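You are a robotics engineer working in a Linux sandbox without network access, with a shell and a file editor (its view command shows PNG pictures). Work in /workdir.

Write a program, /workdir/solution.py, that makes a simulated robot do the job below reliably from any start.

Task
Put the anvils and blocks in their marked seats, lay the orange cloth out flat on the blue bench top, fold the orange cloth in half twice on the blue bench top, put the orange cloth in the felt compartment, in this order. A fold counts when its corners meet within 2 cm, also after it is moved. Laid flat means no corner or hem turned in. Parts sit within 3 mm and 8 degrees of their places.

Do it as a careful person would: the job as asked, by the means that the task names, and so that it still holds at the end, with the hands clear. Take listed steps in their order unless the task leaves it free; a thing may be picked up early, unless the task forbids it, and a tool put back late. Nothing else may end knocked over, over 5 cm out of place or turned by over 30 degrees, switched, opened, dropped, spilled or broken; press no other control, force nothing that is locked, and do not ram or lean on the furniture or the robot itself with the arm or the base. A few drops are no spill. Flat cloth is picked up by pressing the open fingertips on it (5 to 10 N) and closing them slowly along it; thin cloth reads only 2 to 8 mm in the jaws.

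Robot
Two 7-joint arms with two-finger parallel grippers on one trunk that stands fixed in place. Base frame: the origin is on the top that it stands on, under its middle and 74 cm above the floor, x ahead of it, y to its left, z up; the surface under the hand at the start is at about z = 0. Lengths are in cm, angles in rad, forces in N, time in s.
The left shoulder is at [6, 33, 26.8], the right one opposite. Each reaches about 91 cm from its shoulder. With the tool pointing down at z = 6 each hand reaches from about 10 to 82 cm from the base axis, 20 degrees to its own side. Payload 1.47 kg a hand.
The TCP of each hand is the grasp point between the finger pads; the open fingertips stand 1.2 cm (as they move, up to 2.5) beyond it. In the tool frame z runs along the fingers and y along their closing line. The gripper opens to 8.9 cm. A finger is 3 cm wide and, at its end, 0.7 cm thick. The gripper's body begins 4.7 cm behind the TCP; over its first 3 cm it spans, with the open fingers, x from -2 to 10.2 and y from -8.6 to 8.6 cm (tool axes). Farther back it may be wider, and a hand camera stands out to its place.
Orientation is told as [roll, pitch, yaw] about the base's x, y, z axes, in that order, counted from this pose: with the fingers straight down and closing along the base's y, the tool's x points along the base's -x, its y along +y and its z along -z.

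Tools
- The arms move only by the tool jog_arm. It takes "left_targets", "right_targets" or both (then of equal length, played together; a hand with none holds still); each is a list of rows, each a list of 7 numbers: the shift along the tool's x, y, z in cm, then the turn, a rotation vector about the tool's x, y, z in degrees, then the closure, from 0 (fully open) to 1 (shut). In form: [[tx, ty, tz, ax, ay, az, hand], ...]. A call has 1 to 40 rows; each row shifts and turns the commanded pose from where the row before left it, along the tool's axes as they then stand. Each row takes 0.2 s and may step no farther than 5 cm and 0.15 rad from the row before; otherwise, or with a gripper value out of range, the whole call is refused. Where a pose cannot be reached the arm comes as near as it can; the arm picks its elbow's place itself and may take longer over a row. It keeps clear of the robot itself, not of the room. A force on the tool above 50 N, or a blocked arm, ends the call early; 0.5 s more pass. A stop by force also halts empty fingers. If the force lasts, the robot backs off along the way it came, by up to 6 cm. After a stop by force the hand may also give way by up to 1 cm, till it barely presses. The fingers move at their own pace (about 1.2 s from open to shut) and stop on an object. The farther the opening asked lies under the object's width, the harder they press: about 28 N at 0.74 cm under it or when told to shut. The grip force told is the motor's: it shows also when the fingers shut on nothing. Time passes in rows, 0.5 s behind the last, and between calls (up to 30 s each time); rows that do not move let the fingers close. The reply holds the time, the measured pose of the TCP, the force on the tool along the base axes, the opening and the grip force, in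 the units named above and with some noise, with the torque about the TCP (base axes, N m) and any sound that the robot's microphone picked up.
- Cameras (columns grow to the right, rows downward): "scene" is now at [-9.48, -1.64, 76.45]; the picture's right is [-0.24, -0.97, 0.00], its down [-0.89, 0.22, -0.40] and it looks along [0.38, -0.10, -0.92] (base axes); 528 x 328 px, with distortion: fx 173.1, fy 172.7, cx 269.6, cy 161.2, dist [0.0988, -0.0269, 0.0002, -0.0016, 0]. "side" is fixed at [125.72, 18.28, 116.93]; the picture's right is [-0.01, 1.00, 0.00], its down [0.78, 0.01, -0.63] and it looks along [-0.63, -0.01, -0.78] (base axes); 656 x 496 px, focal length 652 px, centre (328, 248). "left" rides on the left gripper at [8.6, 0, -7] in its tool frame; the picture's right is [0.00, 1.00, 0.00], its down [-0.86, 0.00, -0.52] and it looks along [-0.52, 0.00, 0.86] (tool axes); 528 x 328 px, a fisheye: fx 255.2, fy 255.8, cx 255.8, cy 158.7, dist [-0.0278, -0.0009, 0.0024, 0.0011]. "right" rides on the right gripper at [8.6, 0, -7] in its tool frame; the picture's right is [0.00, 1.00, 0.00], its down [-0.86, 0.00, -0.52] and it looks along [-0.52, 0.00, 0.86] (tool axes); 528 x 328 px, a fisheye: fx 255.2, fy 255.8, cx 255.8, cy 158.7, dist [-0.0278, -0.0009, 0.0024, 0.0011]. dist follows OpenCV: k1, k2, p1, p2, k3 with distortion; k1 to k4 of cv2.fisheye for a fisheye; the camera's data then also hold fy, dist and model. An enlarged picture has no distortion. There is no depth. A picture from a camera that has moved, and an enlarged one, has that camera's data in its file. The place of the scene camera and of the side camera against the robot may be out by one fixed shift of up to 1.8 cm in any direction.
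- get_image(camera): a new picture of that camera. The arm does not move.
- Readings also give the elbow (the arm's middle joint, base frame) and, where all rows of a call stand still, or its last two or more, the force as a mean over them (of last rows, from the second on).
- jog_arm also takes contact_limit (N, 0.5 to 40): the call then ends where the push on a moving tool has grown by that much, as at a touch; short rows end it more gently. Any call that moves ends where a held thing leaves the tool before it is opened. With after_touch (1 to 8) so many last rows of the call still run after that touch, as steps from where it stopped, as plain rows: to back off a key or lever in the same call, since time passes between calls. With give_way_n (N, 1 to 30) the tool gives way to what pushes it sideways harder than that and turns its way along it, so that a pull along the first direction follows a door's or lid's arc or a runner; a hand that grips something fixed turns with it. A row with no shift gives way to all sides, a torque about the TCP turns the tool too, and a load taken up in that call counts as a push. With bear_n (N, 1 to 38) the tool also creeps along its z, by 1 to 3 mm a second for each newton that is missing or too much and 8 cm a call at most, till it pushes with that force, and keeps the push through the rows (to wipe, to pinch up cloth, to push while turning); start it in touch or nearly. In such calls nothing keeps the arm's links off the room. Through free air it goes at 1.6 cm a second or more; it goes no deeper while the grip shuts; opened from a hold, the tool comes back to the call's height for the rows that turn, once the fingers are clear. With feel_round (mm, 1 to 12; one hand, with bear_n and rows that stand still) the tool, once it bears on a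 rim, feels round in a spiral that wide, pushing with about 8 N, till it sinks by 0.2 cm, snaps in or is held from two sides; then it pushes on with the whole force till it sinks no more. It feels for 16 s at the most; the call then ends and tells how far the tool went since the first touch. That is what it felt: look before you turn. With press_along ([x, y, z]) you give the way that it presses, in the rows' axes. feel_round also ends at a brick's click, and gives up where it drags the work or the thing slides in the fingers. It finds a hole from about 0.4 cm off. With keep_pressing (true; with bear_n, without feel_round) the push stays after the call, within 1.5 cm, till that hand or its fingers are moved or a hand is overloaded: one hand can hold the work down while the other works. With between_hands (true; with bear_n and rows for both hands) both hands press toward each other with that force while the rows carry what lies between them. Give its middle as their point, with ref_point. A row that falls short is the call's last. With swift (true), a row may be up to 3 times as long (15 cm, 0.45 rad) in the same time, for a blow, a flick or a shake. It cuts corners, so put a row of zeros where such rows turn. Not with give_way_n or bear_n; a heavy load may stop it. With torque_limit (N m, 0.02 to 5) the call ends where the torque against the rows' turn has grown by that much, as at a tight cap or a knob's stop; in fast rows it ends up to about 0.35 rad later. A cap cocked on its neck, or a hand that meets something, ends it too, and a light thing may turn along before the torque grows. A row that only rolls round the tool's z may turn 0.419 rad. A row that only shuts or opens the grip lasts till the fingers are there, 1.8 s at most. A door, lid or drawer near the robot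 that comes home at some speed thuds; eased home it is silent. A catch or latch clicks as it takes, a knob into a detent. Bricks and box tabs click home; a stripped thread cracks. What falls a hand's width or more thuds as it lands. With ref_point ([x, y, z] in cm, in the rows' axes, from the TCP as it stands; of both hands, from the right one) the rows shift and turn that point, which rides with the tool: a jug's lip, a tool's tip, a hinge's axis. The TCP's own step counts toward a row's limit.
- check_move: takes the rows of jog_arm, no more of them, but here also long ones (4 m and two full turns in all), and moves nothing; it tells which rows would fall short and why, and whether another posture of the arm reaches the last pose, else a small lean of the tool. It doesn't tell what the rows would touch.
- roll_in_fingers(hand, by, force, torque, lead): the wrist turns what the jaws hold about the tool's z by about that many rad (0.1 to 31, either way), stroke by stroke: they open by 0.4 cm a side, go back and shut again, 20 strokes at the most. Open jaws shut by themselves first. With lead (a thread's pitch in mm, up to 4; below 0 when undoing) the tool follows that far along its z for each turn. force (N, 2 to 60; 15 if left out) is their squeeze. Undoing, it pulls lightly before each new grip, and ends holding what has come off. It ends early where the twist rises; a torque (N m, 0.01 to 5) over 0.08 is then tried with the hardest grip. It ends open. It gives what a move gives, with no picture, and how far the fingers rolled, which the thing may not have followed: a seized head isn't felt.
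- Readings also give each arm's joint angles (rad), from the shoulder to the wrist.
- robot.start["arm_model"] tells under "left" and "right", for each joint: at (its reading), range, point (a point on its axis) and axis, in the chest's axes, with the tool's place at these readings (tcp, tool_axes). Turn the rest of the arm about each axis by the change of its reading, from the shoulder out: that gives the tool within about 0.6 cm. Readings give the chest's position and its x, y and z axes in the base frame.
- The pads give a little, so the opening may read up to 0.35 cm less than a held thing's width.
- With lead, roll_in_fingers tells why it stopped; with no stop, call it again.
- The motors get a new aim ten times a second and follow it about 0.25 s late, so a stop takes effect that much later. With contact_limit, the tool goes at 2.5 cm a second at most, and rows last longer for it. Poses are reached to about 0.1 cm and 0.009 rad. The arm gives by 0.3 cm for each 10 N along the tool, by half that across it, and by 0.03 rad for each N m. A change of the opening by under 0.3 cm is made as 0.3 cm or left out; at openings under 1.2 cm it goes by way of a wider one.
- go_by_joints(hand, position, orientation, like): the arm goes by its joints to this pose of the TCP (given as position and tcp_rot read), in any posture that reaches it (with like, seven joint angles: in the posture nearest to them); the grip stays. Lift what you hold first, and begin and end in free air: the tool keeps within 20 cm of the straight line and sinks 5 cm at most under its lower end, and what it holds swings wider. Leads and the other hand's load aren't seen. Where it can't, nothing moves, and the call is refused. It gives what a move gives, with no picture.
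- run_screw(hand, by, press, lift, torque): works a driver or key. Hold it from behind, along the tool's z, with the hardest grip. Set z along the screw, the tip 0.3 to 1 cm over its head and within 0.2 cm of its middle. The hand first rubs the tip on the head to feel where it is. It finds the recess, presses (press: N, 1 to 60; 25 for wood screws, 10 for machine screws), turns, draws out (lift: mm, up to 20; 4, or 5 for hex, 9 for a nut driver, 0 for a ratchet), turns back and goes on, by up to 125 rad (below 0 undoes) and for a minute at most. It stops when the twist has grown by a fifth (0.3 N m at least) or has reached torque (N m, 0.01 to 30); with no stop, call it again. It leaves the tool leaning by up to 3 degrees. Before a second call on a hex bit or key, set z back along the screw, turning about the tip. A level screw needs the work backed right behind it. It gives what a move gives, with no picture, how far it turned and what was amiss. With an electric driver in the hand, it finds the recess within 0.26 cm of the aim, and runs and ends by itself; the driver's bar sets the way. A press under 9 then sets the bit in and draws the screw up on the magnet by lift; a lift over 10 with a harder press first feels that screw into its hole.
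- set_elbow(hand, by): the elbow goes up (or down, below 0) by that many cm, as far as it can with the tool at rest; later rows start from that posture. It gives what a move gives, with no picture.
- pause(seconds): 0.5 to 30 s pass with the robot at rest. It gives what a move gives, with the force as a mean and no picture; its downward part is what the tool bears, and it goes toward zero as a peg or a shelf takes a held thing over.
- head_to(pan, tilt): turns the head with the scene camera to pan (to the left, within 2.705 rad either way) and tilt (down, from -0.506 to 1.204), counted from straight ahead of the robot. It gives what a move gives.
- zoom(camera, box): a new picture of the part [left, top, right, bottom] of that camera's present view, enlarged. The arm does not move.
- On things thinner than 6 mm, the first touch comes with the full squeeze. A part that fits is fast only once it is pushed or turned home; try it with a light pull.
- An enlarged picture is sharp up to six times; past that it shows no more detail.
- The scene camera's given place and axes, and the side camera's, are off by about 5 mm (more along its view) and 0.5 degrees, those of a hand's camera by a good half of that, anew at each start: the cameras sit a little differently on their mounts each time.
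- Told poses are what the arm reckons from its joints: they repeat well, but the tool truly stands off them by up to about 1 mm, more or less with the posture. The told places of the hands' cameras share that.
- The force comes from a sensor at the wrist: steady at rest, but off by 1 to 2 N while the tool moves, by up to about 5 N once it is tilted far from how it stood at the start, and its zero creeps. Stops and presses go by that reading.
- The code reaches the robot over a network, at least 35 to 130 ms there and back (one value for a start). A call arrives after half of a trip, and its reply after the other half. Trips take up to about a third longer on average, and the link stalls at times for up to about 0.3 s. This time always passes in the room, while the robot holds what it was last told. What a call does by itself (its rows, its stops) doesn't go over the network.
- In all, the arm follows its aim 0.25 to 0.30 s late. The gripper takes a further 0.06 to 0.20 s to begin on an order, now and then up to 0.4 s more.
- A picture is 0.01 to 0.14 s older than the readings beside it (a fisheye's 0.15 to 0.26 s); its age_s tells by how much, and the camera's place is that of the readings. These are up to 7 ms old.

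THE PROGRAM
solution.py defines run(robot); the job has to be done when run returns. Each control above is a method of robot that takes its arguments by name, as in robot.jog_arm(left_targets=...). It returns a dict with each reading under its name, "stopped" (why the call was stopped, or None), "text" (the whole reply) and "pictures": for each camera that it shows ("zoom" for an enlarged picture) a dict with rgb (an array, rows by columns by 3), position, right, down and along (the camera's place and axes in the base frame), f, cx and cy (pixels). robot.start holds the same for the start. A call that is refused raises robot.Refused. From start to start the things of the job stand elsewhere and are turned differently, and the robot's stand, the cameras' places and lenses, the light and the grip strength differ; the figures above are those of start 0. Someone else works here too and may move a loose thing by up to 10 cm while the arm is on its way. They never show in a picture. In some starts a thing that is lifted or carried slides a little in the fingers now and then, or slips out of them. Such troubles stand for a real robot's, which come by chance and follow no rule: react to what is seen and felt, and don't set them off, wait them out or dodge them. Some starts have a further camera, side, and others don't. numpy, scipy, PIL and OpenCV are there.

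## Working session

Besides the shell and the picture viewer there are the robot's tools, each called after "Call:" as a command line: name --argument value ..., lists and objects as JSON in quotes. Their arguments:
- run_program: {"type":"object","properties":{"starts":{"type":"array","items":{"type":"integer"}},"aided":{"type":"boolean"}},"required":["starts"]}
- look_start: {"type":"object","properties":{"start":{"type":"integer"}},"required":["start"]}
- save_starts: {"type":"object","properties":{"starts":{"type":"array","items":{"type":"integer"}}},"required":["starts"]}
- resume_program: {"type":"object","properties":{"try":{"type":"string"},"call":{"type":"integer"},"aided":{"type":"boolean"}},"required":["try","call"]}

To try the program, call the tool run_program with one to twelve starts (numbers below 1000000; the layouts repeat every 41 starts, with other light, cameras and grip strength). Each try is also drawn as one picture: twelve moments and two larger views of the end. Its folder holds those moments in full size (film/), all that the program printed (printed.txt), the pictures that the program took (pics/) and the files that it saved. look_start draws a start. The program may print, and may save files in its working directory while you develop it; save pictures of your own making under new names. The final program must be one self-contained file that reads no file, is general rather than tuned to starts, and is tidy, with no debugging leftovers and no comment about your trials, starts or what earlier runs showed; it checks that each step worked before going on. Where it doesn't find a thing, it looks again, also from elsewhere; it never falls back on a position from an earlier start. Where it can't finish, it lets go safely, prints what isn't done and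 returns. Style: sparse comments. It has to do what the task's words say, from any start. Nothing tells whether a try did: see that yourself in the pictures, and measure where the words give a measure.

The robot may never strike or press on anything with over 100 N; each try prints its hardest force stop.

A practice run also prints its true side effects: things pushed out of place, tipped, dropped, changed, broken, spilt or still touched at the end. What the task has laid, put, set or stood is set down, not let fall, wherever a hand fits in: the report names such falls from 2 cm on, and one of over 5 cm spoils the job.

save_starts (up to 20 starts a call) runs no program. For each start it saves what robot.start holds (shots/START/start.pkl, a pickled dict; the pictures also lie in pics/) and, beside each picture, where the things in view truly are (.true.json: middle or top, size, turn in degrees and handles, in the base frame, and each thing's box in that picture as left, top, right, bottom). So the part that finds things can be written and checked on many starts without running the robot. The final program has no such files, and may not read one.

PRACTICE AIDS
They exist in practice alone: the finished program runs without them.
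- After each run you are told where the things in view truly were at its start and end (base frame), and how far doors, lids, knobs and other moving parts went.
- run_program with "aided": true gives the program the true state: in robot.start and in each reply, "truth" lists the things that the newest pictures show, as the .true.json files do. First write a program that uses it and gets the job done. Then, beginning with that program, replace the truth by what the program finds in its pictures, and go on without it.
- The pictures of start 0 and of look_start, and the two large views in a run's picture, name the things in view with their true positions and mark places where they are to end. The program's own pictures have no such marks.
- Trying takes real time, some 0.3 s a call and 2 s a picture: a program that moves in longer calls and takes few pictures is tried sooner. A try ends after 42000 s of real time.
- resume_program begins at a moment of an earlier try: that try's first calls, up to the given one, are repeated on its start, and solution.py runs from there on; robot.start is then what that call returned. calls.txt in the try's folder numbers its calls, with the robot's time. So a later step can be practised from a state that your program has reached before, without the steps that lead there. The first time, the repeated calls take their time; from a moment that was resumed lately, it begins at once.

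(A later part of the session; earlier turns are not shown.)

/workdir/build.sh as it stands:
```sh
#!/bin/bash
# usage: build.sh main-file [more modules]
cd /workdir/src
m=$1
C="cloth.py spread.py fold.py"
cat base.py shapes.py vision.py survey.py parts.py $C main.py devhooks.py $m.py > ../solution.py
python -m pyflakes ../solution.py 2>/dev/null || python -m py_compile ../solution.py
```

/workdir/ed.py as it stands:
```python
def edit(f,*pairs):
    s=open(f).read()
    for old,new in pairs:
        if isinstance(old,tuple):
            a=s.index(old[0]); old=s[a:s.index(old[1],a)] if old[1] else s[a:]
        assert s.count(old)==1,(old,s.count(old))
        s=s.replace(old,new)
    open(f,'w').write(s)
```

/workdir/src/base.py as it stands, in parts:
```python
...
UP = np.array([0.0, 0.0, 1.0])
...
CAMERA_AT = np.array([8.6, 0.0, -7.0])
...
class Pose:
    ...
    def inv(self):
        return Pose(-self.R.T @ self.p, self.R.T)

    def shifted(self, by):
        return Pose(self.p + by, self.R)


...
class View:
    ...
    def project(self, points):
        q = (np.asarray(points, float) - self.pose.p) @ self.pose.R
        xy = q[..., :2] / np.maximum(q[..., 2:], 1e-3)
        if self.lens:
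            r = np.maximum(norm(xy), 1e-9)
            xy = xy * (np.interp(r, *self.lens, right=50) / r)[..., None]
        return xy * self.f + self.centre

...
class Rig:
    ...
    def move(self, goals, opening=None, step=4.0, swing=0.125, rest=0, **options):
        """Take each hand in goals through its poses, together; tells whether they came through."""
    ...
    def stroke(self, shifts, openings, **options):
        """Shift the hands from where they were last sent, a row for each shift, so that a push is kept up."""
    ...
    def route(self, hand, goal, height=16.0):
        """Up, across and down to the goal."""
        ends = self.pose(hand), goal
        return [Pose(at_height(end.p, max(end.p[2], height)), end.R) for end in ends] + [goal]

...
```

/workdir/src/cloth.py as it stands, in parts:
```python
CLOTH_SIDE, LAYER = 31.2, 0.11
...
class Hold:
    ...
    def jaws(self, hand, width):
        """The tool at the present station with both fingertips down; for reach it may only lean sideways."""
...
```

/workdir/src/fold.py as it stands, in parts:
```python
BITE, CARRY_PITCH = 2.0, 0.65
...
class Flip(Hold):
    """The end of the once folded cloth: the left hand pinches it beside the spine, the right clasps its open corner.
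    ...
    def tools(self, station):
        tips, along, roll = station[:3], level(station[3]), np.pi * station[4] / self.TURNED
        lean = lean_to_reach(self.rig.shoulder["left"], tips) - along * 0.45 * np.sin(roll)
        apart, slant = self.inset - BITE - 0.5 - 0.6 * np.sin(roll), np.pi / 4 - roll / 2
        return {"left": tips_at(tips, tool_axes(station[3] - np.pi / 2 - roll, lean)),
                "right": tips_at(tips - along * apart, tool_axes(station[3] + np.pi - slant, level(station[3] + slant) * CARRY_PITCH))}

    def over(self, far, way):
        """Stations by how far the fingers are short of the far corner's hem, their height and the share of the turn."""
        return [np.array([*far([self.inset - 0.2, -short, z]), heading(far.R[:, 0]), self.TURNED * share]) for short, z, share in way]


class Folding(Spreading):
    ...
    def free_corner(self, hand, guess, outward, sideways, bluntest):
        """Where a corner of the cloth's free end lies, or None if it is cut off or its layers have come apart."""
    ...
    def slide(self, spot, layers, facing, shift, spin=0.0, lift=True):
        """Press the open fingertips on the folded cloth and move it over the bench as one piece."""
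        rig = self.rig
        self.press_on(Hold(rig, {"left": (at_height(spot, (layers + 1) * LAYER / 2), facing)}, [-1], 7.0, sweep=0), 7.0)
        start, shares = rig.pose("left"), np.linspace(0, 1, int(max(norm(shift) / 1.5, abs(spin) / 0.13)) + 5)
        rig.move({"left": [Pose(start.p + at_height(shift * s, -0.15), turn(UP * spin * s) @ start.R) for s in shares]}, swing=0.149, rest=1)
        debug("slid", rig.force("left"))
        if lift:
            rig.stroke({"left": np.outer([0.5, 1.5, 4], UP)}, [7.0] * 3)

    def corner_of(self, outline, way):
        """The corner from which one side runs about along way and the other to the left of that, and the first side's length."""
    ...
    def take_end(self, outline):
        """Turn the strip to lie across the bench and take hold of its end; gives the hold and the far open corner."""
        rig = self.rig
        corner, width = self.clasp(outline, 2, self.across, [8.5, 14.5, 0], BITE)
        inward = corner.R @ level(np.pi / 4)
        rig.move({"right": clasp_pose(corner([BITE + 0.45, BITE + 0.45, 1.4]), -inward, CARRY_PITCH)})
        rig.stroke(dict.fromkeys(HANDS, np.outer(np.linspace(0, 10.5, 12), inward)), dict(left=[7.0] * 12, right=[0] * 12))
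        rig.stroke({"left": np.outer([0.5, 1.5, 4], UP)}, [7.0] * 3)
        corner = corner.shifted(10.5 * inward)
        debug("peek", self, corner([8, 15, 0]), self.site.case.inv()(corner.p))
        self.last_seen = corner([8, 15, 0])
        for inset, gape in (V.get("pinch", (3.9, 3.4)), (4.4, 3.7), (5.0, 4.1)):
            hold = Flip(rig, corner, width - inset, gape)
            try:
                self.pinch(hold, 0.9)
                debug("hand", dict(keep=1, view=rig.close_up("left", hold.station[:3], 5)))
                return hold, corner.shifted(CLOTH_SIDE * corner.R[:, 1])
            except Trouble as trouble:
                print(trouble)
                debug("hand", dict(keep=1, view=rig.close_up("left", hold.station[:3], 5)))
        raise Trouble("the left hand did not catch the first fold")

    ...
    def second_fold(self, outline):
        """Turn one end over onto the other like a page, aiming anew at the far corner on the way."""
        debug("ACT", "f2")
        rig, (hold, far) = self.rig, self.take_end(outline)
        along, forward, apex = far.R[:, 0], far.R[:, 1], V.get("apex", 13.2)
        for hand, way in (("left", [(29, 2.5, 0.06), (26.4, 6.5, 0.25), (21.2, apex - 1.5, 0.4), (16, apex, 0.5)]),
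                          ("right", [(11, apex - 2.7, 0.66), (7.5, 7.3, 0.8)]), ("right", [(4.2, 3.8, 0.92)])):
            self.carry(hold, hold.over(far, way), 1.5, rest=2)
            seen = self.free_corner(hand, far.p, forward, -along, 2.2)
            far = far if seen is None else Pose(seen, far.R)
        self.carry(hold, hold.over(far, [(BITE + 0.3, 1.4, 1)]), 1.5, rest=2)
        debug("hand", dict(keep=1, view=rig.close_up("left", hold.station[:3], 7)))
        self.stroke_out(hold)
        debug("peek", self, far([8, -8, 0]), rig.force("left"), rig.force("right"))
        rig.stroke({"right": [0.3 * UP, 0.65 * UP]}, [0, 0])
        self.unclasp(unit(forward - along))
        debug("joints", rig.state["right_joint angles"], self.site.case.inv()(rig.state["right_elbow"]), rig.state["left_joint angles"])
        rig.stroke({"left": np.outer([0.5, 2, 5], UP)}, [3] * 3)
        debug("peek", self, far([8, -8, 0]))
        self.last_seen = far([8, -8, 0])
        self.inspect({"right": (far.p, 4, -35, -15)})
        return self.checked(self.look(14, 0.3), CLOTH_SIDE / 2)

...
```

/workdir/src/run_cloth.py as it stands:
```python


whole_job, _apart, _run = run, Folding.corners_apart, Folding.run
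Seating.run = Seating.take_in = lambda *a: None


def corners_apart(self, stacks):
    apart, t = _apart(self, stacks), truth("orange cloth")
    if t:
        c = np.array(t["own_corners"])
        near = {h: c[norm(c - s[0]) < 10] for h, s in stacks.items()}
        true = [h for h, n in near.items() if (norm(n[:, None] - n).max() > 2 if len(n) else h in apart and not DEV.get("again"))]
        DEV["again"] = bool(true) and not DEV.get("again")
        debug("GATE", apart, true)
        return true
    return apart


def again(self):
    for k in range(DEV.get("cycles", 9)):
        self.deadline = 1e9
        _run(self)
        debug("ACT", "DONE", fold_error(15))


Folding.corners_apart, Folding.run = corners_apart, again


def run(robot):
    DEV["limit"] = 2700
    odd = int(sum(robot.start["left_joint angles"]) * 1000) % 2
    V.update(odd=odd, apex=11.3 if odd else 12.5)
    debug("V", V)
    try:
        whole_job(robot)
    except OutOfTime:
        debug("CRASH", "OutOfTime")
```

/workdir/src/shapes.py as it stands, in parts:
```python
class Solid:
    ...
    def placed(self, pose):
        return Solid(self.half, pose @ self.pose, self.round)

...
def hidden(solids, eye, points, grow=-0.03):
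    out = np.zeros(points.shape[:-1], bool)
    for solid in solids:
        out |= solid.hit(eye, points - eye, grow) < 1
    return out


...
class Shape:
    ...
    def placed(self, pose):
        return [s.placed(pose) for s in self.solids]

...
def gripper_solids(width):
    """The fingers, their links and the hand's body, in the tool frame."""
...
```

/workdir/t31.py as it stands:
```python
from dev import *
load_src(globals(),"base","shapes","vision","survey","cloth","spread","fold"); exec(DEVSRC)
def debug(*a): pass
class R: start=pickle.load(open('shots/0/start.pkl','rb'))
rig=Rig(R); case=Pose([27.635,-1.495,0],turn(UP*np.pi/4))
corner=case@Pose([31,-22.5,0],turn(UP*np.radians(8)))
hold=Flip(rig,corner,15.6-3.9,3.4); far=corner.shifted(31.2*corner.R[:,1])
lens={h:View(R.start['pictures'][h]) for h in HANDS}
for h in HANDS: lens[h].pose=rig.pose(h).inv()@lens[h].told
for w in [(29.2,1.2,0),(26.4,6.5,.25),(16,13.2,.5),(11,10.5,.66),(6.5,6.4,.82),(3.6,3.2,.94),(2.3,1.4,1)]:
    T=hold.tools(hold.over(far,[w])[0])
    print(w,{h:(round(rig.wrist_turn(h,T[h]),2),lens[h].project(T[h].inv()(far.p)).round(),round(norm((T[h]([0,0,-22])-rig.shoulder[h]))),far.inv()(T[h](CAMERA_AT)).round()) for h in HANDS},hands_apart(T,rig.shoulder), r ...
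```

View /workdir/pics/m.png

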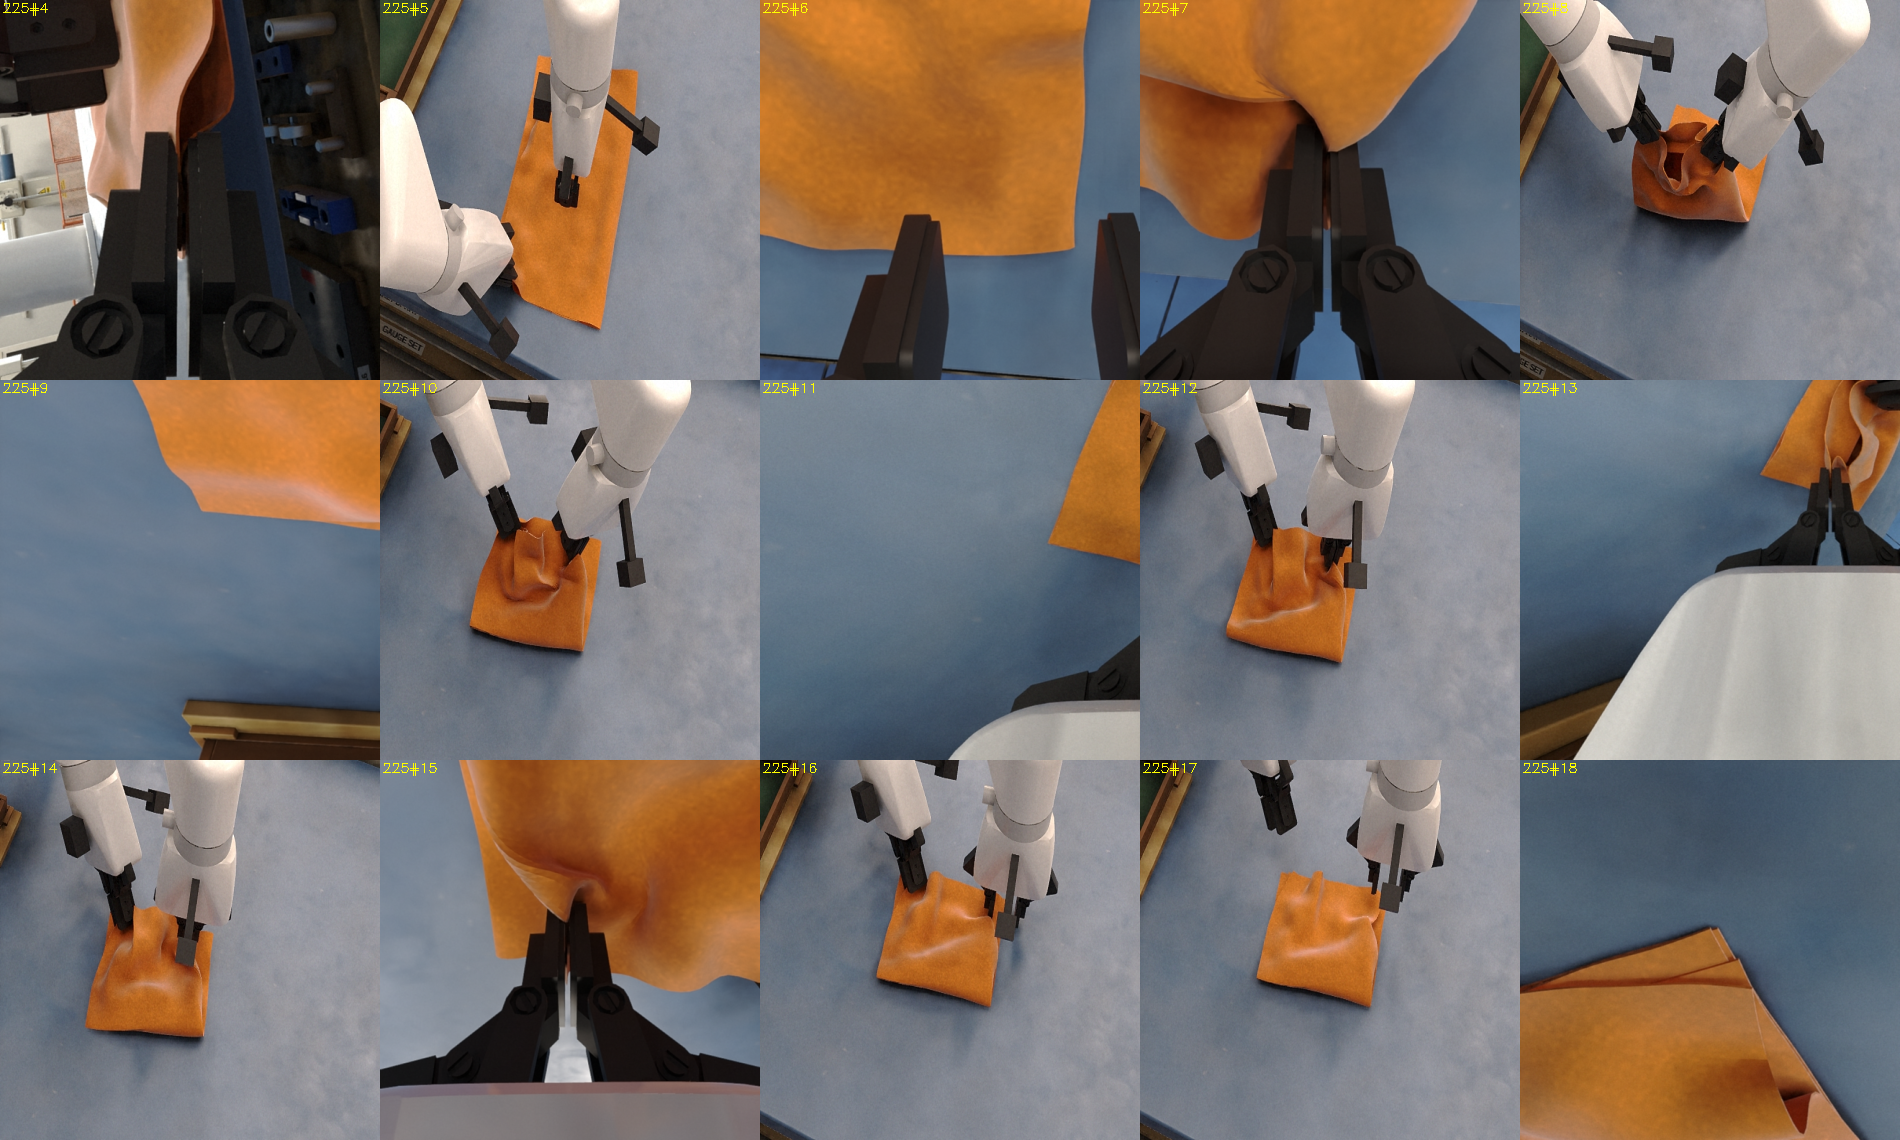

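```bash
cd /workdir; python - <<'EOF'
from ed import edit
edit('src/fold.py',
("self.inset - BITE - 0.5 - 0.6 * np.sin(roll)","self.inset - BITE - 0.3 - 0.6 * np.sin(roll)"),
("far([self.inset - 0.2, -short, z])","far([self.inset - 0.55, -short, z])"),
("""        rig.stroke({"left": np.outer([0.5, 1.5, 4], UP)}, [7.0] * 3)
        corner = corner.shifted(10.5 * inward)
""","""        rig.stroke({"left": np.outer([0.5, 1.5, 4], UP)}, [7.0] * 3)
        corner, along, forward = corner.shifted(10.5 * inward), corner.R[:, 0], corner.R[:, 1]
"""),
("""            hold = Flip(rig, corner, width - inset, gape)
            try:""","""            rig.move({"left": Flip(rig, corner.shifted(3 * forward), width - inset, gape).jaws("left", 7).shifted(6 * UP)}, 7, rest=3)
            spine = self.free_corner("left", corner([width, 0, 0]), -forward, along, 2.2)
            corner = corner if spine is None else Pose(spine - width * along, corner.R)
            hold = Flip(rig, corner, width - inset, gape)
            try:"""),
("return hold, corner.shifted(CLOTH_SIDE * corner.R[:, 1])","return hold, corner.shifted(CLOTH_SIDE * forward)"),
("""            seen = self.free_corner(hand, far.p, forward, -along, 2.2)""","""            seen = self.free_corner(hand, far([2 * (hand == "left"), 0, 0]), forward, -along, 2.2)"""),
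("[(BITE + 0.3, 1.4, 1)]","[(BITE + 0.45, 1.4, 1)]"),
)
edit('src/run_cloth.py',("apex=11.3 if odd else 12.5","pinch=(3.5, 3.0) if odd else (3.9, 3.4)"))
EOF
sed -n '/def press_on/,/def pat/p' src/cloth.py; cat >> t31.py <<'EOF'
T=Flip(rig,corner.shifted(3*corner.R[:,1]),11.7,3.4).jaws("left",7).shifted(6*UP)
print(lens['left'].project(T.inv()(corner([[15.6,0,0],[15.6,4,0],[11.6,0,0]]))).round(), hidden([s.placed(T) for s in gripper_solids(7)],T(CAMERA_AT),corner([[15.6,0,0],[15.6,2,0],[15.6,3.5,0],[13,0,0]]),0.3))
EOF
python t31.py | tail -4
```

```text
    def press_on(self, hold, width, run_up=0.0):
        """Set the fingertips on the cloth; gliding in over a run-up lays a curled edge down outward."""
        slope = (3, 1), (1.6, 1), (0.9, 0.95), (0.6, 0.7), (0.45, 0.35), (0.3, 0.05), (-0.06, 0)
        ways = {h: [hold.jaws(h, width).shifted(UP * z - share * run_up * level(hold.station[3])) for z, share in slope] for h in hold.pinching}
        self.touch_down(hold, width, {h: self.rig.route(h, way[0], 11) + way[1:] for h, way in ways.items()})

    def pat(self, hand, spot, outward, run_up):
(2.3, 1.4, 1) {'left': (np.float64(-0.6), array([414., 213.]), 43, array([ 11., -11.,  11.])), 'right': (np.float64(0.51), array([190., 213.]), 59, array([4., 8., 9.]))} False 0.3
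[[260. 210.]
 [261. 168.]
 [210. 210.]] [False False False False]
```

```bash
cd /workdir; python - <<'EOF'
from ed import edit
edit('src/fold.py',
("""            rig.move({"left": Flip(rig, corner.shifted(3 * forward), width - inset, gape).jaws("left", 7).shifted(6 * UP)}, 7, rest=3)
""","""            above = Flip(rig, corner, width - inset, gape).jaws("left", 7).shifted(9 * UP)
            rig.move({"left": rig.route("left", above, 9)}, 7, step=4.8, swing=0.14, rest=3)
"""))
EOF
./build.sh run_cloth; N=3 python mock.py 2>&1 | tail -5 | cut -c1-200
```

```text
The parts are seated and the folded cloth is in the felt compartment.
[350 5] STOWED: [7.91 7.94 1.8 ] None
[350 5] ACT: DONE None
[358 5] ACT: DONE None
```

Call:
run_program --starts '[293,300,307,350,334,341,348,391,375,382,389,432]' --aided true

```text
start 293: the program ran to its end; ended at 972 s after 452 calls; force stops 0; side effects: anvil cloth is still touched; picture: runs/048_start293/film.png
truly, at the start (base frame, cm): flat anvil middle [48.7, -9.9, 3.0], turned 65.0 degrees; vee anvil middle [38.0, -16.8, 3.5], turned 45.0 degrees; steel hardness block middle [33.4, -21.4, 2.1], turned 45.0 degrees; brass hardness block middle [42.6, -12.2, 2.1], turned 45.0 degrees; orange cloth middle [61.1, 23.1, 2.3], its own corners [[53.0, 24.2, 3.0], [61.9, 31.8, 2.1], [61.1, 28.2, 5.4], [57.2, 14.4, 0.1]], 22% lying open; blue bench top top [31.8, 15.6, 0.0], turned 45.0 degrees; felt compartment top [25.6, 0.5, 1.8], turned 45.0 degrees; anvil case middle [27.6, -1.5, 2.7], turned 45.0 degrees; anvil case work board middle [30.0, -3.9, 1.7], turned 45.0 degrees
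truly, at the end (base frame, cm): flat anvil middle [48.7, -9.9, 3.0], turned 65.0 degrees; vee anvil middle [38.0, -16.8, 3.5], turned 45.0 degrees; steel hardness block middle [33.4, -21.4, 2.1], turned 45.0 degrees; brass hardness block middle [42.6, -12.2, 2.1], turned 45.0 degrees; orange cloth middle [48.7, 27.4, 0.4], its own corners [[47.6, 10.1, 0.0], [65.2, 35.0, 0.1], [59.4, 35.4, 0.1], [34.0, 17.8, 1.0]], 59% lying open; blue bench top top [31.8, 15.6, 0.0], turned 45.0 degrees; felt compartment top [25.6, 0.5, 1.8], turned 45.0 degrees; anvil case work board middle [30.0, -3.9, 1.7], turned 45.0 degrees; anvil case middle [27.6, -1.5, 2.7], turned 45.0 degrees
the fingers did not catch the cloth
the cloth's corners do not meet; trying again
the fingers did not catch the cloth

start 300: the program ran to its end; ended at 952 s after 442 calls; force stops 0; side effects: anvil cloth is still touched; picture: runs/048_start300/film.png
truly, at the start (base frame, cm): flat anvil middle [52.7, -8.3, 1.8], turned -35.0 degrees; vee anvil middle [37.6, -21.6, 3.3], turned -105.0 degrees; steel hardness block middle [30.8, -25.4, 1.6], turned -67.0 degrees; brass hardness block middle [44.5, -13.4, 2.1], turned 139.0 degrees; orange cloth middle [53.4, 25.9, 2.2], its own corners [[46.0, 26.8, 1.1], [56.4, 34.9, 1.1], [52.7, 29.6, 6.4], [51.9, 15.5, 0.1]], 24% lying open; blue bench top top [31.8, 15.6, 0.0], turned 45.0 degrees; felt compartment top [25.6, 0.5, 1.8], turned 45.0 degrees; anvil case middle [27.6, -1.5, 2.7], turned 45.0 degrees; anvil case work board middle [30.1, -3.9, 1.7], turned 45.0 degrees
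truly, at the end (base frame, cm): flat anvil middle [52.7, -8.3, 1.8], turned -35.0 degrees; vee anvil middle [37.6, -21.6, 3.3], turned -105.0 degrees; steel hardness block middle [30.7, -25.4, 1.6], turned -66.0 degrees; brass hardness block middle [44.5, -13.4, 2.1], turned 139.0 degrees; orange cloth middle [64.7, 8.1, 23.0], its own corners [[53.0, -6.3, 26.5], [62.4, 5.7, 10.7], [78.1, 19.5, 28.2], [67.3, 11.5, 10.7]], 18% lying open; blue bench top top [31.8, 15.6, 0.0], turned 45.0 degrees; felt compartment top [25.6, 0.5, 1.8], turned 45.0 degrees; anvil case middle [27.6, -1.5, 2.7], turned 45.0 degrees; anvil case work board middle [30.1, -3.9, 1.7], turned 45.0 degrees
the fingers did not catch the cloth
the fingers did not catch the cloth

start 307: the program ran to its end; ended at 969 s after 450 calls; force stops 0; side effects: anvil cloth is still touched; picture: runs/048_start307/film.png
truly, at the start (base frame, cm): flat anvil middle [52.4, -8.6, 1.8], turned 168.0 degrees; vee anvil middle [39.7, -19.1, 3.4], turned -10.0 degrees; steel hardness block middle [35.1, -26.5, 1.6], turned 167.0 degrees; brass hardness block middle [42.6, -12.2, 2.1], turned 45.0 degrees; orange cloth middle [54.9, 24.3, 1.9], its own corners [[48.7, 21.3, 2.5], [54.1, 32.1, 0.1], [56.1, 32.3, 0.5], [52.5, 14.4, 0.1]], 27% lying open; blue bench top top [31.8, 15.6, 0.0], turned 45.0 degrees; felt compartment top [25.6, 0.5, 1.8], turned 45.0 degrees; anvil case middle [27.6, -1.5, 2.7], turned 45.0 degrees; anvil case work board middle [30.1, -3.9, 1.7], turned 45.0 degrees
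truly, at the end (base frame, cm): flat anvil middle [52.4, -8.6, 1.8], turned 168.0 degrees; vee anvil middle [39.7, -19.1, 3.4], turned -10.0 degrees; steel hardness block middle [35.1, -26.5, 1.6], turned 167.0 degrees; brass hardness block middle [42.6, -12.2, 2.1], turned 45.0 degrees; orange cloth middle [46.0, 27.2, 1.1], its own corners [[29.8, 20.3, 0.1], [50.8, 16.9, 0.9], [51.0, 44.3, 1.1], [49.8, 25.4, 0.1]], 40% lying open; blue bench top top [31.8, 15.6, 0.0], turned 45.0 degrees; felt compartment top [25.6, 0.5, 1.8], turned 45.0 degrees; anvil case middle [27.6, -1.5, 2.7], turned 45.0 degrees; anvil case work board middle [30.1, -3.9, 1.7], turned 45.0 degrees
the cloth's corners do not meet; trying again
the fingers did not catch the cloth
the cloth's corners do not meet; trying again

start 350: the program ran to its end; ended at 994 s after 451 calls; force stops 0; side effects: anvil cloth is still touched; picture: runs/048_start350/film.png
truly, at the start (base frame, cm): flat anvil middle [45.7, -16.2, 1.6], turned 62.0 degrees; vee anvil middle [30.9, -23.8, 3.5], turned 45.0 degrees; steel hardness block middle [26.2, -29.5, 2.1], turned 12.0 degrees; brass hardness block middle [38.8, -20.4, 2.1], turned 39.0 degrees; orange cloth middle [51.7, 15.5, 2.2], its own corners [[44.2, 17.2, 0.4], [56.2, 23.8, 1.3], [50.1, 22.5, 4.5], [49.0, 7.4, 0.1]], 23% lying open; blue bench top top [24.7, 8.5, 0.0], turned 45.0 degrees; felt compartment top [18.6, -6.5, 1.8], turned 45.0 degrees; anvil case middle [20.6, -8.6, 2.7], turned 45.0 degrees; anvil case work board middle [23.0, -11.0, 1.7], turned 45.0 degrees
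truly, at the end (base frame, cm): flat anvil middle [45.7, -16.2, 1.6], turned 62.0 degrees; vee anvil middle [30.9, -23.8, 3.5], turned 45.0 degrees; steel hardness block middle [26.2, -29.5, 2.1], turned 12.0 degrees; brass hardness block middle [38.8, -20.4, 2.1], turned 39.0 degrees; orange cloth middle [52.4, 20.6, 0.6], its own corners [[67.6, 17.2, 0.1], [51.2, 2.8, 2.5], [30.8, 19.3, 0.5], [51.8, 35.5, 0.3]], 80% lying open; blue bench top top [24.7, 8.5, 0.0], turned 45.0 degrees; felt compartment top [18.6, -6.5, 1.8], turned 45.0 degrees; anvil case work board middle [23.0, -11.0, 1.7], turned 45.0 degrees; anvil case middle [20.6, -8.6, 2.7], turned 45.0 degrees
the fingers did not catch the cloth; trying again
the fingers did not catch the cloth
the fingers did not catch the cloth
the cloth's corners do not meet; trying again

start 334: the program ran to its end; ended at 891 s after 428 calls; force stops 0; side effects: none; picture: runs/048_start334/film.png
truly, at the start (base frame, cm): flat anvil middle [48.7, -9.9, 3.0], turned 65.0 degrees; vee anvil middle [38.0, -16.8, 3.5], turned 45.0 degrees; steel hardness block middle [33.4, -21.4, 2.1], turned 45.0 degrees; brass hardness block middle [42.6, -12.2, 2.1], turned 45.0 degrees; orange cloth middle [61.1, 23.1, 2.3], its own corners [[53.0, 24.2, 3.0], [61.9, 31.8, 2.1], [61.1, 28.2, 5.4], [57.2, 14.4, 0.1]], 22% lying open; blue bench top top [31.8, 15.6, 0.0], turned 45.0 degrees; felt compartment top [25.6, 0.5, 1.8], turned 45.0 degrees; anvil case middle [27.6, -1.5, 2.7], turned 45.0 degrees; anvil case work board middle [30.0, -3.9, 1.7], turned 45.0 degrees
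truly, at the end (base frame, cm): flat anvil middle [48.7, -9.9, 3.0], turned 65.0 degrees; vee anvil middle [38.0, -16.8, 3.5], turned 45.0 degrees; steel hardness block middle [33.4, -21.4, 2.1], turned 45.0 degrees; brass hardness block middle [42.6, -12.2, 2.1], turned 45.0 degrees; orange cloth middle [53.8, 32.5, 0.9], its own corners [[52.1, 45.4, 0.1], [52.7, 25.2, 1.1], [53.4, 22.6, 0.2], [54.5, 25.3, 0.3]], 27% lying open; blue bench top top [31.8, 15.6, 0.0], turned 45.0 degrees; felt compartment top [25.6, 0.5, 1.8], turned 45.0 degrees; anvil case middle [27.6, -1.5, 2.7], turned 45.0 degrees; anvil case work board middle [30.0, -3.9, 1.7], turned 45.0 degrees
the cloth's layers do not lie evenly; trying again
the fingers did not catch the cloth; trying again

start 341: the program ran to its end; ended at 1012 s after 450 calls; force stops 0; side effects: anvil cloth is still touched; picture: runs/048_start341/film.png
truly, at the start (base frame, cm): flat anvil middle [52.7, -8.3, 1.8], turned -35.0 degrees; vee anvil middle [37.6, -21.6, 3.3], turned -105.0 degrees; steel hardness block middle [30.8, -25.4, 1.6], turned -67.0 degrees; brass hardness block middle [44.5, -13.4, 2.1], turned 139.0 degrees; orange cloth middle [53.4, 25.9, 2.2], its own corners [[46.0, 26.8, 1.1], [56.4, 34.9, 1.1], [52.7, 29.6, 6.4], [51.9, 15.5, 0.1]], 24% lying open; blue bench top top [31.8, 15.6, 0.0], turned 45.0 degrees; felt compartment top [25.6, 0.5, 1.8], turned 45.0 degrees; anvil case middle [27.6, -1.5, 2.7], turned 45.0 degrees; anvil case work board middle [30.1, -3.9, 1.7], turned 45.0 degrees
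truly, at the end (base frame, cm): flat anvil middle [52.7, -8.3, 1.8], turned -35.0 degrees; vee anvil middle [37.6, -21.6, 3.3], turned -105.0 degrees; steel hardness block middle [30.8, -25.4, 1.6], turned -67.0 degrees; brass hardness block middle [44.5, -13.4, 2.1], turned 139.0 degrees; orange cloth middle [54.6, 18.7, 0.5], its own corners [[36.5, 13.8, 0.0], [57.3, 35.3, 0.1], [70.9, 25.5, 0.1], [47.2, 5.0, 0.1]], 62% lying open; blue bench top top [31.8, 15.6, 0.0], turned 45.0 degrees; felt compartment top [25.6, 0.5, 1.8], turned 45.0 degrees; anvil case middle [27.6, -1.5, 2.7], turned 45.0 degrees; anvil case work board middle [30.1, -3.9, 1.7], turned 45.0 degrees
the cloth's corners do not meet; trying again
the fingers did not catch the cloth; trying again
the cloth's layers do not lie evenly; trying again
the cloth's corners do not meet; trying again
the right hand did not catch the cloth's corner; trying again
the fingers did not catch the cloth; trying again
the fingers did not catch the cloth; trying again

start 348: the program ran to its end; ended at 1013 s after 450 calls; force stops 0; side effects: anvil cloth is still touched; picture: runs/048_start348/film.png
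truly, at the start (base frame, cm): flat anvil middle [52.4, -8.6, 1.8], turned 168.0 degrees; vee anvil middle [39.7, -19.1, 3.4], turned -10.0 degrees; steel hardness block middle [35.1, -26.5, 1.6], turned 167.0 degrees; brass hardness block middle [42.6, -12.2, 2.1], turned 45.0 degrees; orange cloth middle [54.9, 24.3, 1.9], its own corners [[48.7, 21.3, 2.5], [54.1, 32.1, 0.1], [56.1, 32.3, 0.5], [52.5, 14.4, 0.1]], 27% lying open; blue bench top top [31.8, 15.6, 0.0], turned 45.0 degrees; felt compartment top [25.6, 0.5, 1.8], turned 45.0 degrees; anvil case middle [27.6, -1.5, 2.7], turned 45.0 degrees; anvil case work board middle [30.1, -3.9, 1.7], turned 45.0 degrees
truly, at the end (base frame, cm): flat anvil middle [52.4, -8.6, 1.8], turned 168.0 degrees; vee anvil middle [39.7, -19.1, 3.4], turned -10.0 degrees; steel hardness block middle [35.1, -26.5, 1.6], turned 167.0 degrees; brass hardness block middle [42.6, -12.2, 2.1], turned 45.0 degrees; orange cloth middle [50.5, 24.7, 0.2], its own corners [[32.6, 24.1, 0.1], [51.6, 43.9, 0.1], [72.1, 25.0, 0.1], [51.9, 6.0, 0.1]], 83% lying open; blue bench top top [31.8, 15.6, 0.0], turned 45.0 degrees; felt compartment top [25.6, 0.5, 1.8], turned 45.0 degrees; anvil case work board middle [30.1, -3.9, 1.7], turned 45.0 degrees; anvil case middle [27.6, -1.5, 2.7], turned 45.0 degrees
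the fingers did not catch the cloth; trying again
the right hand did not catch the cloth's corner; trying again
the fingers did not get down to the bench; trying again

start 391: the program ran to its end; ended at 957 s after 443 calls; force stops 0; side effects: anvil cloth is still touched; picture: runs/048_start391/film.png
truly, at the start (base frame, cm): flat anvil middle [45.7, -16.2, 1.6], turned 62.0 degrees; vee anvil middle [30.9, -23.8, 3.5], turned 45.0 degrees; steel hardness block middle [26.2, -29.5, 2.1], turned 12.0 degrees; brass hardness block middle [38.8, -20.4, 2.1], turned 39.0 degrees; orange cloth middle [51.7, 15.5, 2.2], its own corners [[44.2, 17.2, 0.4], [56.2, 23.8, 1.3], [50.1, 22.5, 4.5], [49.0, 7.4, 0.1]], 23% lying open; blue bench top top [24.7, 8.5, 0.0], turned 45.0 degrees; felt compartment top [18.6, -6.5, 1.8], turned 45.0 degrees; anvil case middle [20.6, -8.6, 2.7], turned 45.0 degrees; anvil case work board middle [23.0, -11.0, 1.7], turned 45.0 degrees
truly, at the end (base frame, cm): flat anvil middle [45.7, -16.2, 1.6], turned 62.0 degrees; vee anvil middle [30.9, -23.8, 3.5], turned 45.0 degrees; steel hardness block middle [26.2, -29.5, 2.1], turned 12.0 degrees; brass hardness block middle [38.8, -20.4, 2.1], turned 39.0 degrees; orange cloth middle [50.2, 22.4, 0.4], its own corners [[70.1, 24.9, 0.8], [51.1, 42.7, 0.4], [28.8, 22.3, 0.2], [47.9, 3.1, 1.0]], 85% lying open; blue bench top top [24.7, 8.5, 0.0], turned 45.0 degrees; felt compartment top [18.6, -6.5, 1.8], turned 45.0 degrees; anvil case work board middle [23.0, -11.0, 1.7], turned 45.0 degrees; anvil case middle [20.6, -8.6, 2.7], turned 45.0 degrees
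the cloth's corners do not meet; trying again
the fingers did not catch the cloth; trying again

start 375: the program ran to its end; ended at 957 s after 439 calls; force stops 0; side effects: anvil cloth is still touched; picture: runs/048_start375/film.png
truly, at the start (base frame, cm): flat anvil middle [48.7, -9.9, 3.0], turned 65.0 degrees; vee anvil middle [38.0, -16.8, 3.5], turned 45.0 degrees; steel hardness block middle [33.4, -21.4, 2.1], turned 45.0 degrees; brass hardness block middle [42.6, -12.2, 2.1], turned 45.0 degrees; orange cloth middle [61.1, 23.1, 2.3], its own corners [[53.0, 24.2, 3.0], [61.9, 31.8, 2.1], [61.1, 28.2, 5.4], [57.2, 14.4, 0.1]], 22% lying open; blue bench top top [31.8, 15.6, 0.0], turned 45.0 degrees; felt compartment top [25.6, 0.5, 1.8], turned 45.0 degrees; anvil case middle [27.6, -1.5, 2.7], turned 45.0 degrees; anvil case work board middle [30.0, -3.9, 1.7], turned 45.0 degrees
truly, at the end (base frame, cm): flat anvil middle [48.7, -9.9, 3.0], turned 65.0 degrees; vee anvil middle [38.0, -16.8, 3.5], turned 45.0 degrees; steel hardness block middle [33.4, -21.4, 2.1], turned 45.0 degrees; brass hardness block middle [42.6, -12.2, 2.1], turned 45.0 degrees; orange cloth middle [66.2, 2.7, 26.3], its own corners [[77.5, 16.2, 29.0], [72.8, 4.0, 15.0], [60.5, 1.8, 22.2], [60.8, -2.6, 20.2]], 16% lying open; blue bench top top [31.8, 15.6, 0.0], turned 45.0 degrees; felt compartment top [25.6, 0.5, 1.8], turned 45.0 degrees; anvil case middle [27.6, -1.5, 2.7], turned 45.0 degrees; anvil case work board middle [30.0, -3.9, 1.7], turned 45.0 degrees
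the cloth's corners do not meet; trying again
the cloth's layers do not lie evenly; trying again
the fingers did not catch the cloth; trying again
the fingers did not catch the cloth; trying again
the fingers did not catch the cloth
the cloth's corners do not meet; trying again

start 382: the program ran to its end; ended at 901 s after 411 calls; force stops 0; side effects: anvil cloth is still touched; picture: runs/048_start382/film.png
truly, at the start (base frame, cm): flat anvil middle [52.7, -8.3, 1.8], turned -35.0 degrees; vee anvil middle [37.6, -21.6, 3.3], turned -105.0 degrees; steel hardness block middle [30.8, -25.4, 1.6], turned -67.0 degrees; brass hardness block middle [44.5, -13.4, 2.1], turned 139.0 degrees; orange cloth middle [53.4, 25.9, 2.2], its own corners [[46.0, 26.8, 1.1], [56.4, 34.9, 1.1], [52.7, 29.6, 6.4], [51.9, 15.5, 0.1]], 24% lying open; blue bench top top [31.8, 15.6, 0.0], turned 45.0 degrees; felt compartment top [25.6, 0.5, 1.8], turned 45.0 degrees; anvil case middle [27.6, -1.5, 2.7], turned 45.0 degrees; anvil case work board middle [30.1, -3.9, 1.7], turned 45.0 degrees
truly, at the end (base frame, cm): flat anvil middle [52.7, -8.3, 1.8], turned -35.0 degrees; vee anvil middle [37.6, -21.6, 3.3], turned -105.0 degrees; steel hardness block middle [30.8, -25.4, 1.6], turned -67.0 degrees; brass hardness block middle [44.5, -13.4, 2.1], turned 139.0 degrees; orange cloth middle [58.5, 12.7, 1.6], its own corners [[48.2, 7.8, 0.9], [51.8, 7.1, 0.1], [72.0, 23.0, 1.9], [50.6, 23.7, 0.1]], 26% lying open; blue bench top top [31.8, 15.6, 0.0], turned 45.0 degrees; felt compartment top [25.6, 0.5, 1.8], turned 45.0 degrees; anvil case work board middle [30.1, -3.9, 1.7], turned 45.0 degrees; anvil case middle [27.6, -1.5, 2.7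], turned 45.0 degrees
the cloth did not stay in the fingers; trying again
the fingers did not catch the cloth; trying again
the fingers did not catch the cloth; trying again
the fingers did not catch the cloth; trying again
the fingers did not catch the cloth; trying again
the fingers did not catch the cloth

start 389: the program ran to its end; ended at 944 s after 431 calls; force stops 0; side effects: anvil cloth is still touched; picture: runs/048_start389/film.png
truly, at the start (base frame, cm): flat anvil middle [52.4, -8.6, 1.8], turned 168.0 degrees; vee anvil middle [39.7, -19.1, 3.4], turned -10.0 degrees; steel hardness block middle [35.1, -26.5, 1.6], turned 167.0 degrees; brass hardness block middle [42.6, -12.2, 2.1], turned 45.0 degrees; orange cloth middle [54.9, 24.3, 1.9], its own corners [[48.7, 21.3, 2.5], [54.1, 32.1, 0.1], [56.1, 32.3, 0.5], [52.5, 14.4, 0.1]], 27% lying open; blue bench top top [31.8, 15.6, 0.0], turned 45.0 degrees; felt compartment top [25.6, 0.5, 1.8], turned 45.0 degrees; anvil case middle [27.6, -1.5, 2.7], turned 45.0 degrees; anvil case work board middle [30.1, -3.9, 1.7], turned 45.0 degrees
truly, at the end (base frame, cm): flat anvil middle [52.4, -8.6, 1.8], turned 168.0 degrees; vee anvil middle [39.7, -19.1, 3.4], turned -10.0 degrees; steel hardness block middle [35.1, -26.5, 1.6], turned 167.0 degrees; brass hardness block middle [42.6, -12.2, 2.1], turned 45.0 degrees; orange cloth middle [55.1, 13.2, 0.2], its own corners [[38.3, 16.2, 1.2], [63.4, -2.0, 0.2], [63.4, -2.1, 0.1], [38.5, 16.3, 0.1]], 51% lying open; blue bench top top [31.8, 15.6, 0.0], turned 45.0 degrees; felt compartment top [25.6, 0.5, 1.8], turned 45.0 degrees; anvil case middle [27.6, -1.5, 2.7], turned 45.0 degrees; anvil case work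 board middle [30.1, -3.9, 1.7], turned 45.0 degrees
the fingers did not catch the cloth; trying again
the fingers did not catch the cloth
the fingers did not catch the cloth; trying again

start 432: the program ran to its end; ended at 1005 s after 448 calls; force stops 0; side effects: anvil cloth is still touched; picture: runs/048_start432/film.png
truly, at the start (base frame, cm): flat anvil middle [45.7, -16.2, 1.6], turned 62.0 degrees; vee anvil middle [30.9, -23.8, 3.5], turned 45.0 degrees; steel hardness block middle [26.2, -29.5, 2.1], turned 12.0 degrees; brass hardness block middle [38.8, -20.4, 2.1], turned 39.0 degrees; orange cloth middle [51.7, 15.5, 2.2], its own corners [[44.2, 17.2, 0.4], [56.2, 23.8, 1.3], [50.1, 22.5, 4.5], [49.0, 7.4, 0.1]], 23% lying open; blue bench top top [24.7, 8.5, 0.0], turned 45.0 degrees; felt compartment top [18.6, -6.5, 1.8], turned 45.0 degrees; anvil case middle [20.6, -8.6, 2.7], turned 45.0 degrees; anvil case work board middle [23.0, -11.0, 1.7], turned 45.0 degrees
truly, at the end (base frame, cm): flat anvil middle [45.7, -16.2, 1.6], turned 62.0 degrees; vee anvil middle [30.9, -23.8, 3.5], turned 45.0 degrees; steel hardness block middle [26.2, -29.5, 2.1], turned 12.0 degrees; brass hardness block middle [38.8, -20.4, 2.1], turned 39.0 degrees; orange cloth middle [64.6, 6.7, 19.7], its own corners [[75.0, 19.4, 29.7], [74.0, 13.7, 4.7], [50.8, -4.4, 7.4], [58.7, 2.2, 27.9]], 15% lying open; blue bench top top [24.7, 8.5, 0.0], turned 45.0 degrees; felt compartment top [18.6, -6.5, 1.8], turned 45.0 degrees
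the right hand did not catch the cloth's corner; trying again
the fingers did not catch the cloth
the fingers did not catch the cloth
the cloth's corners do not meet; trying again
the cloth did not stay in the fingers; trying again
```

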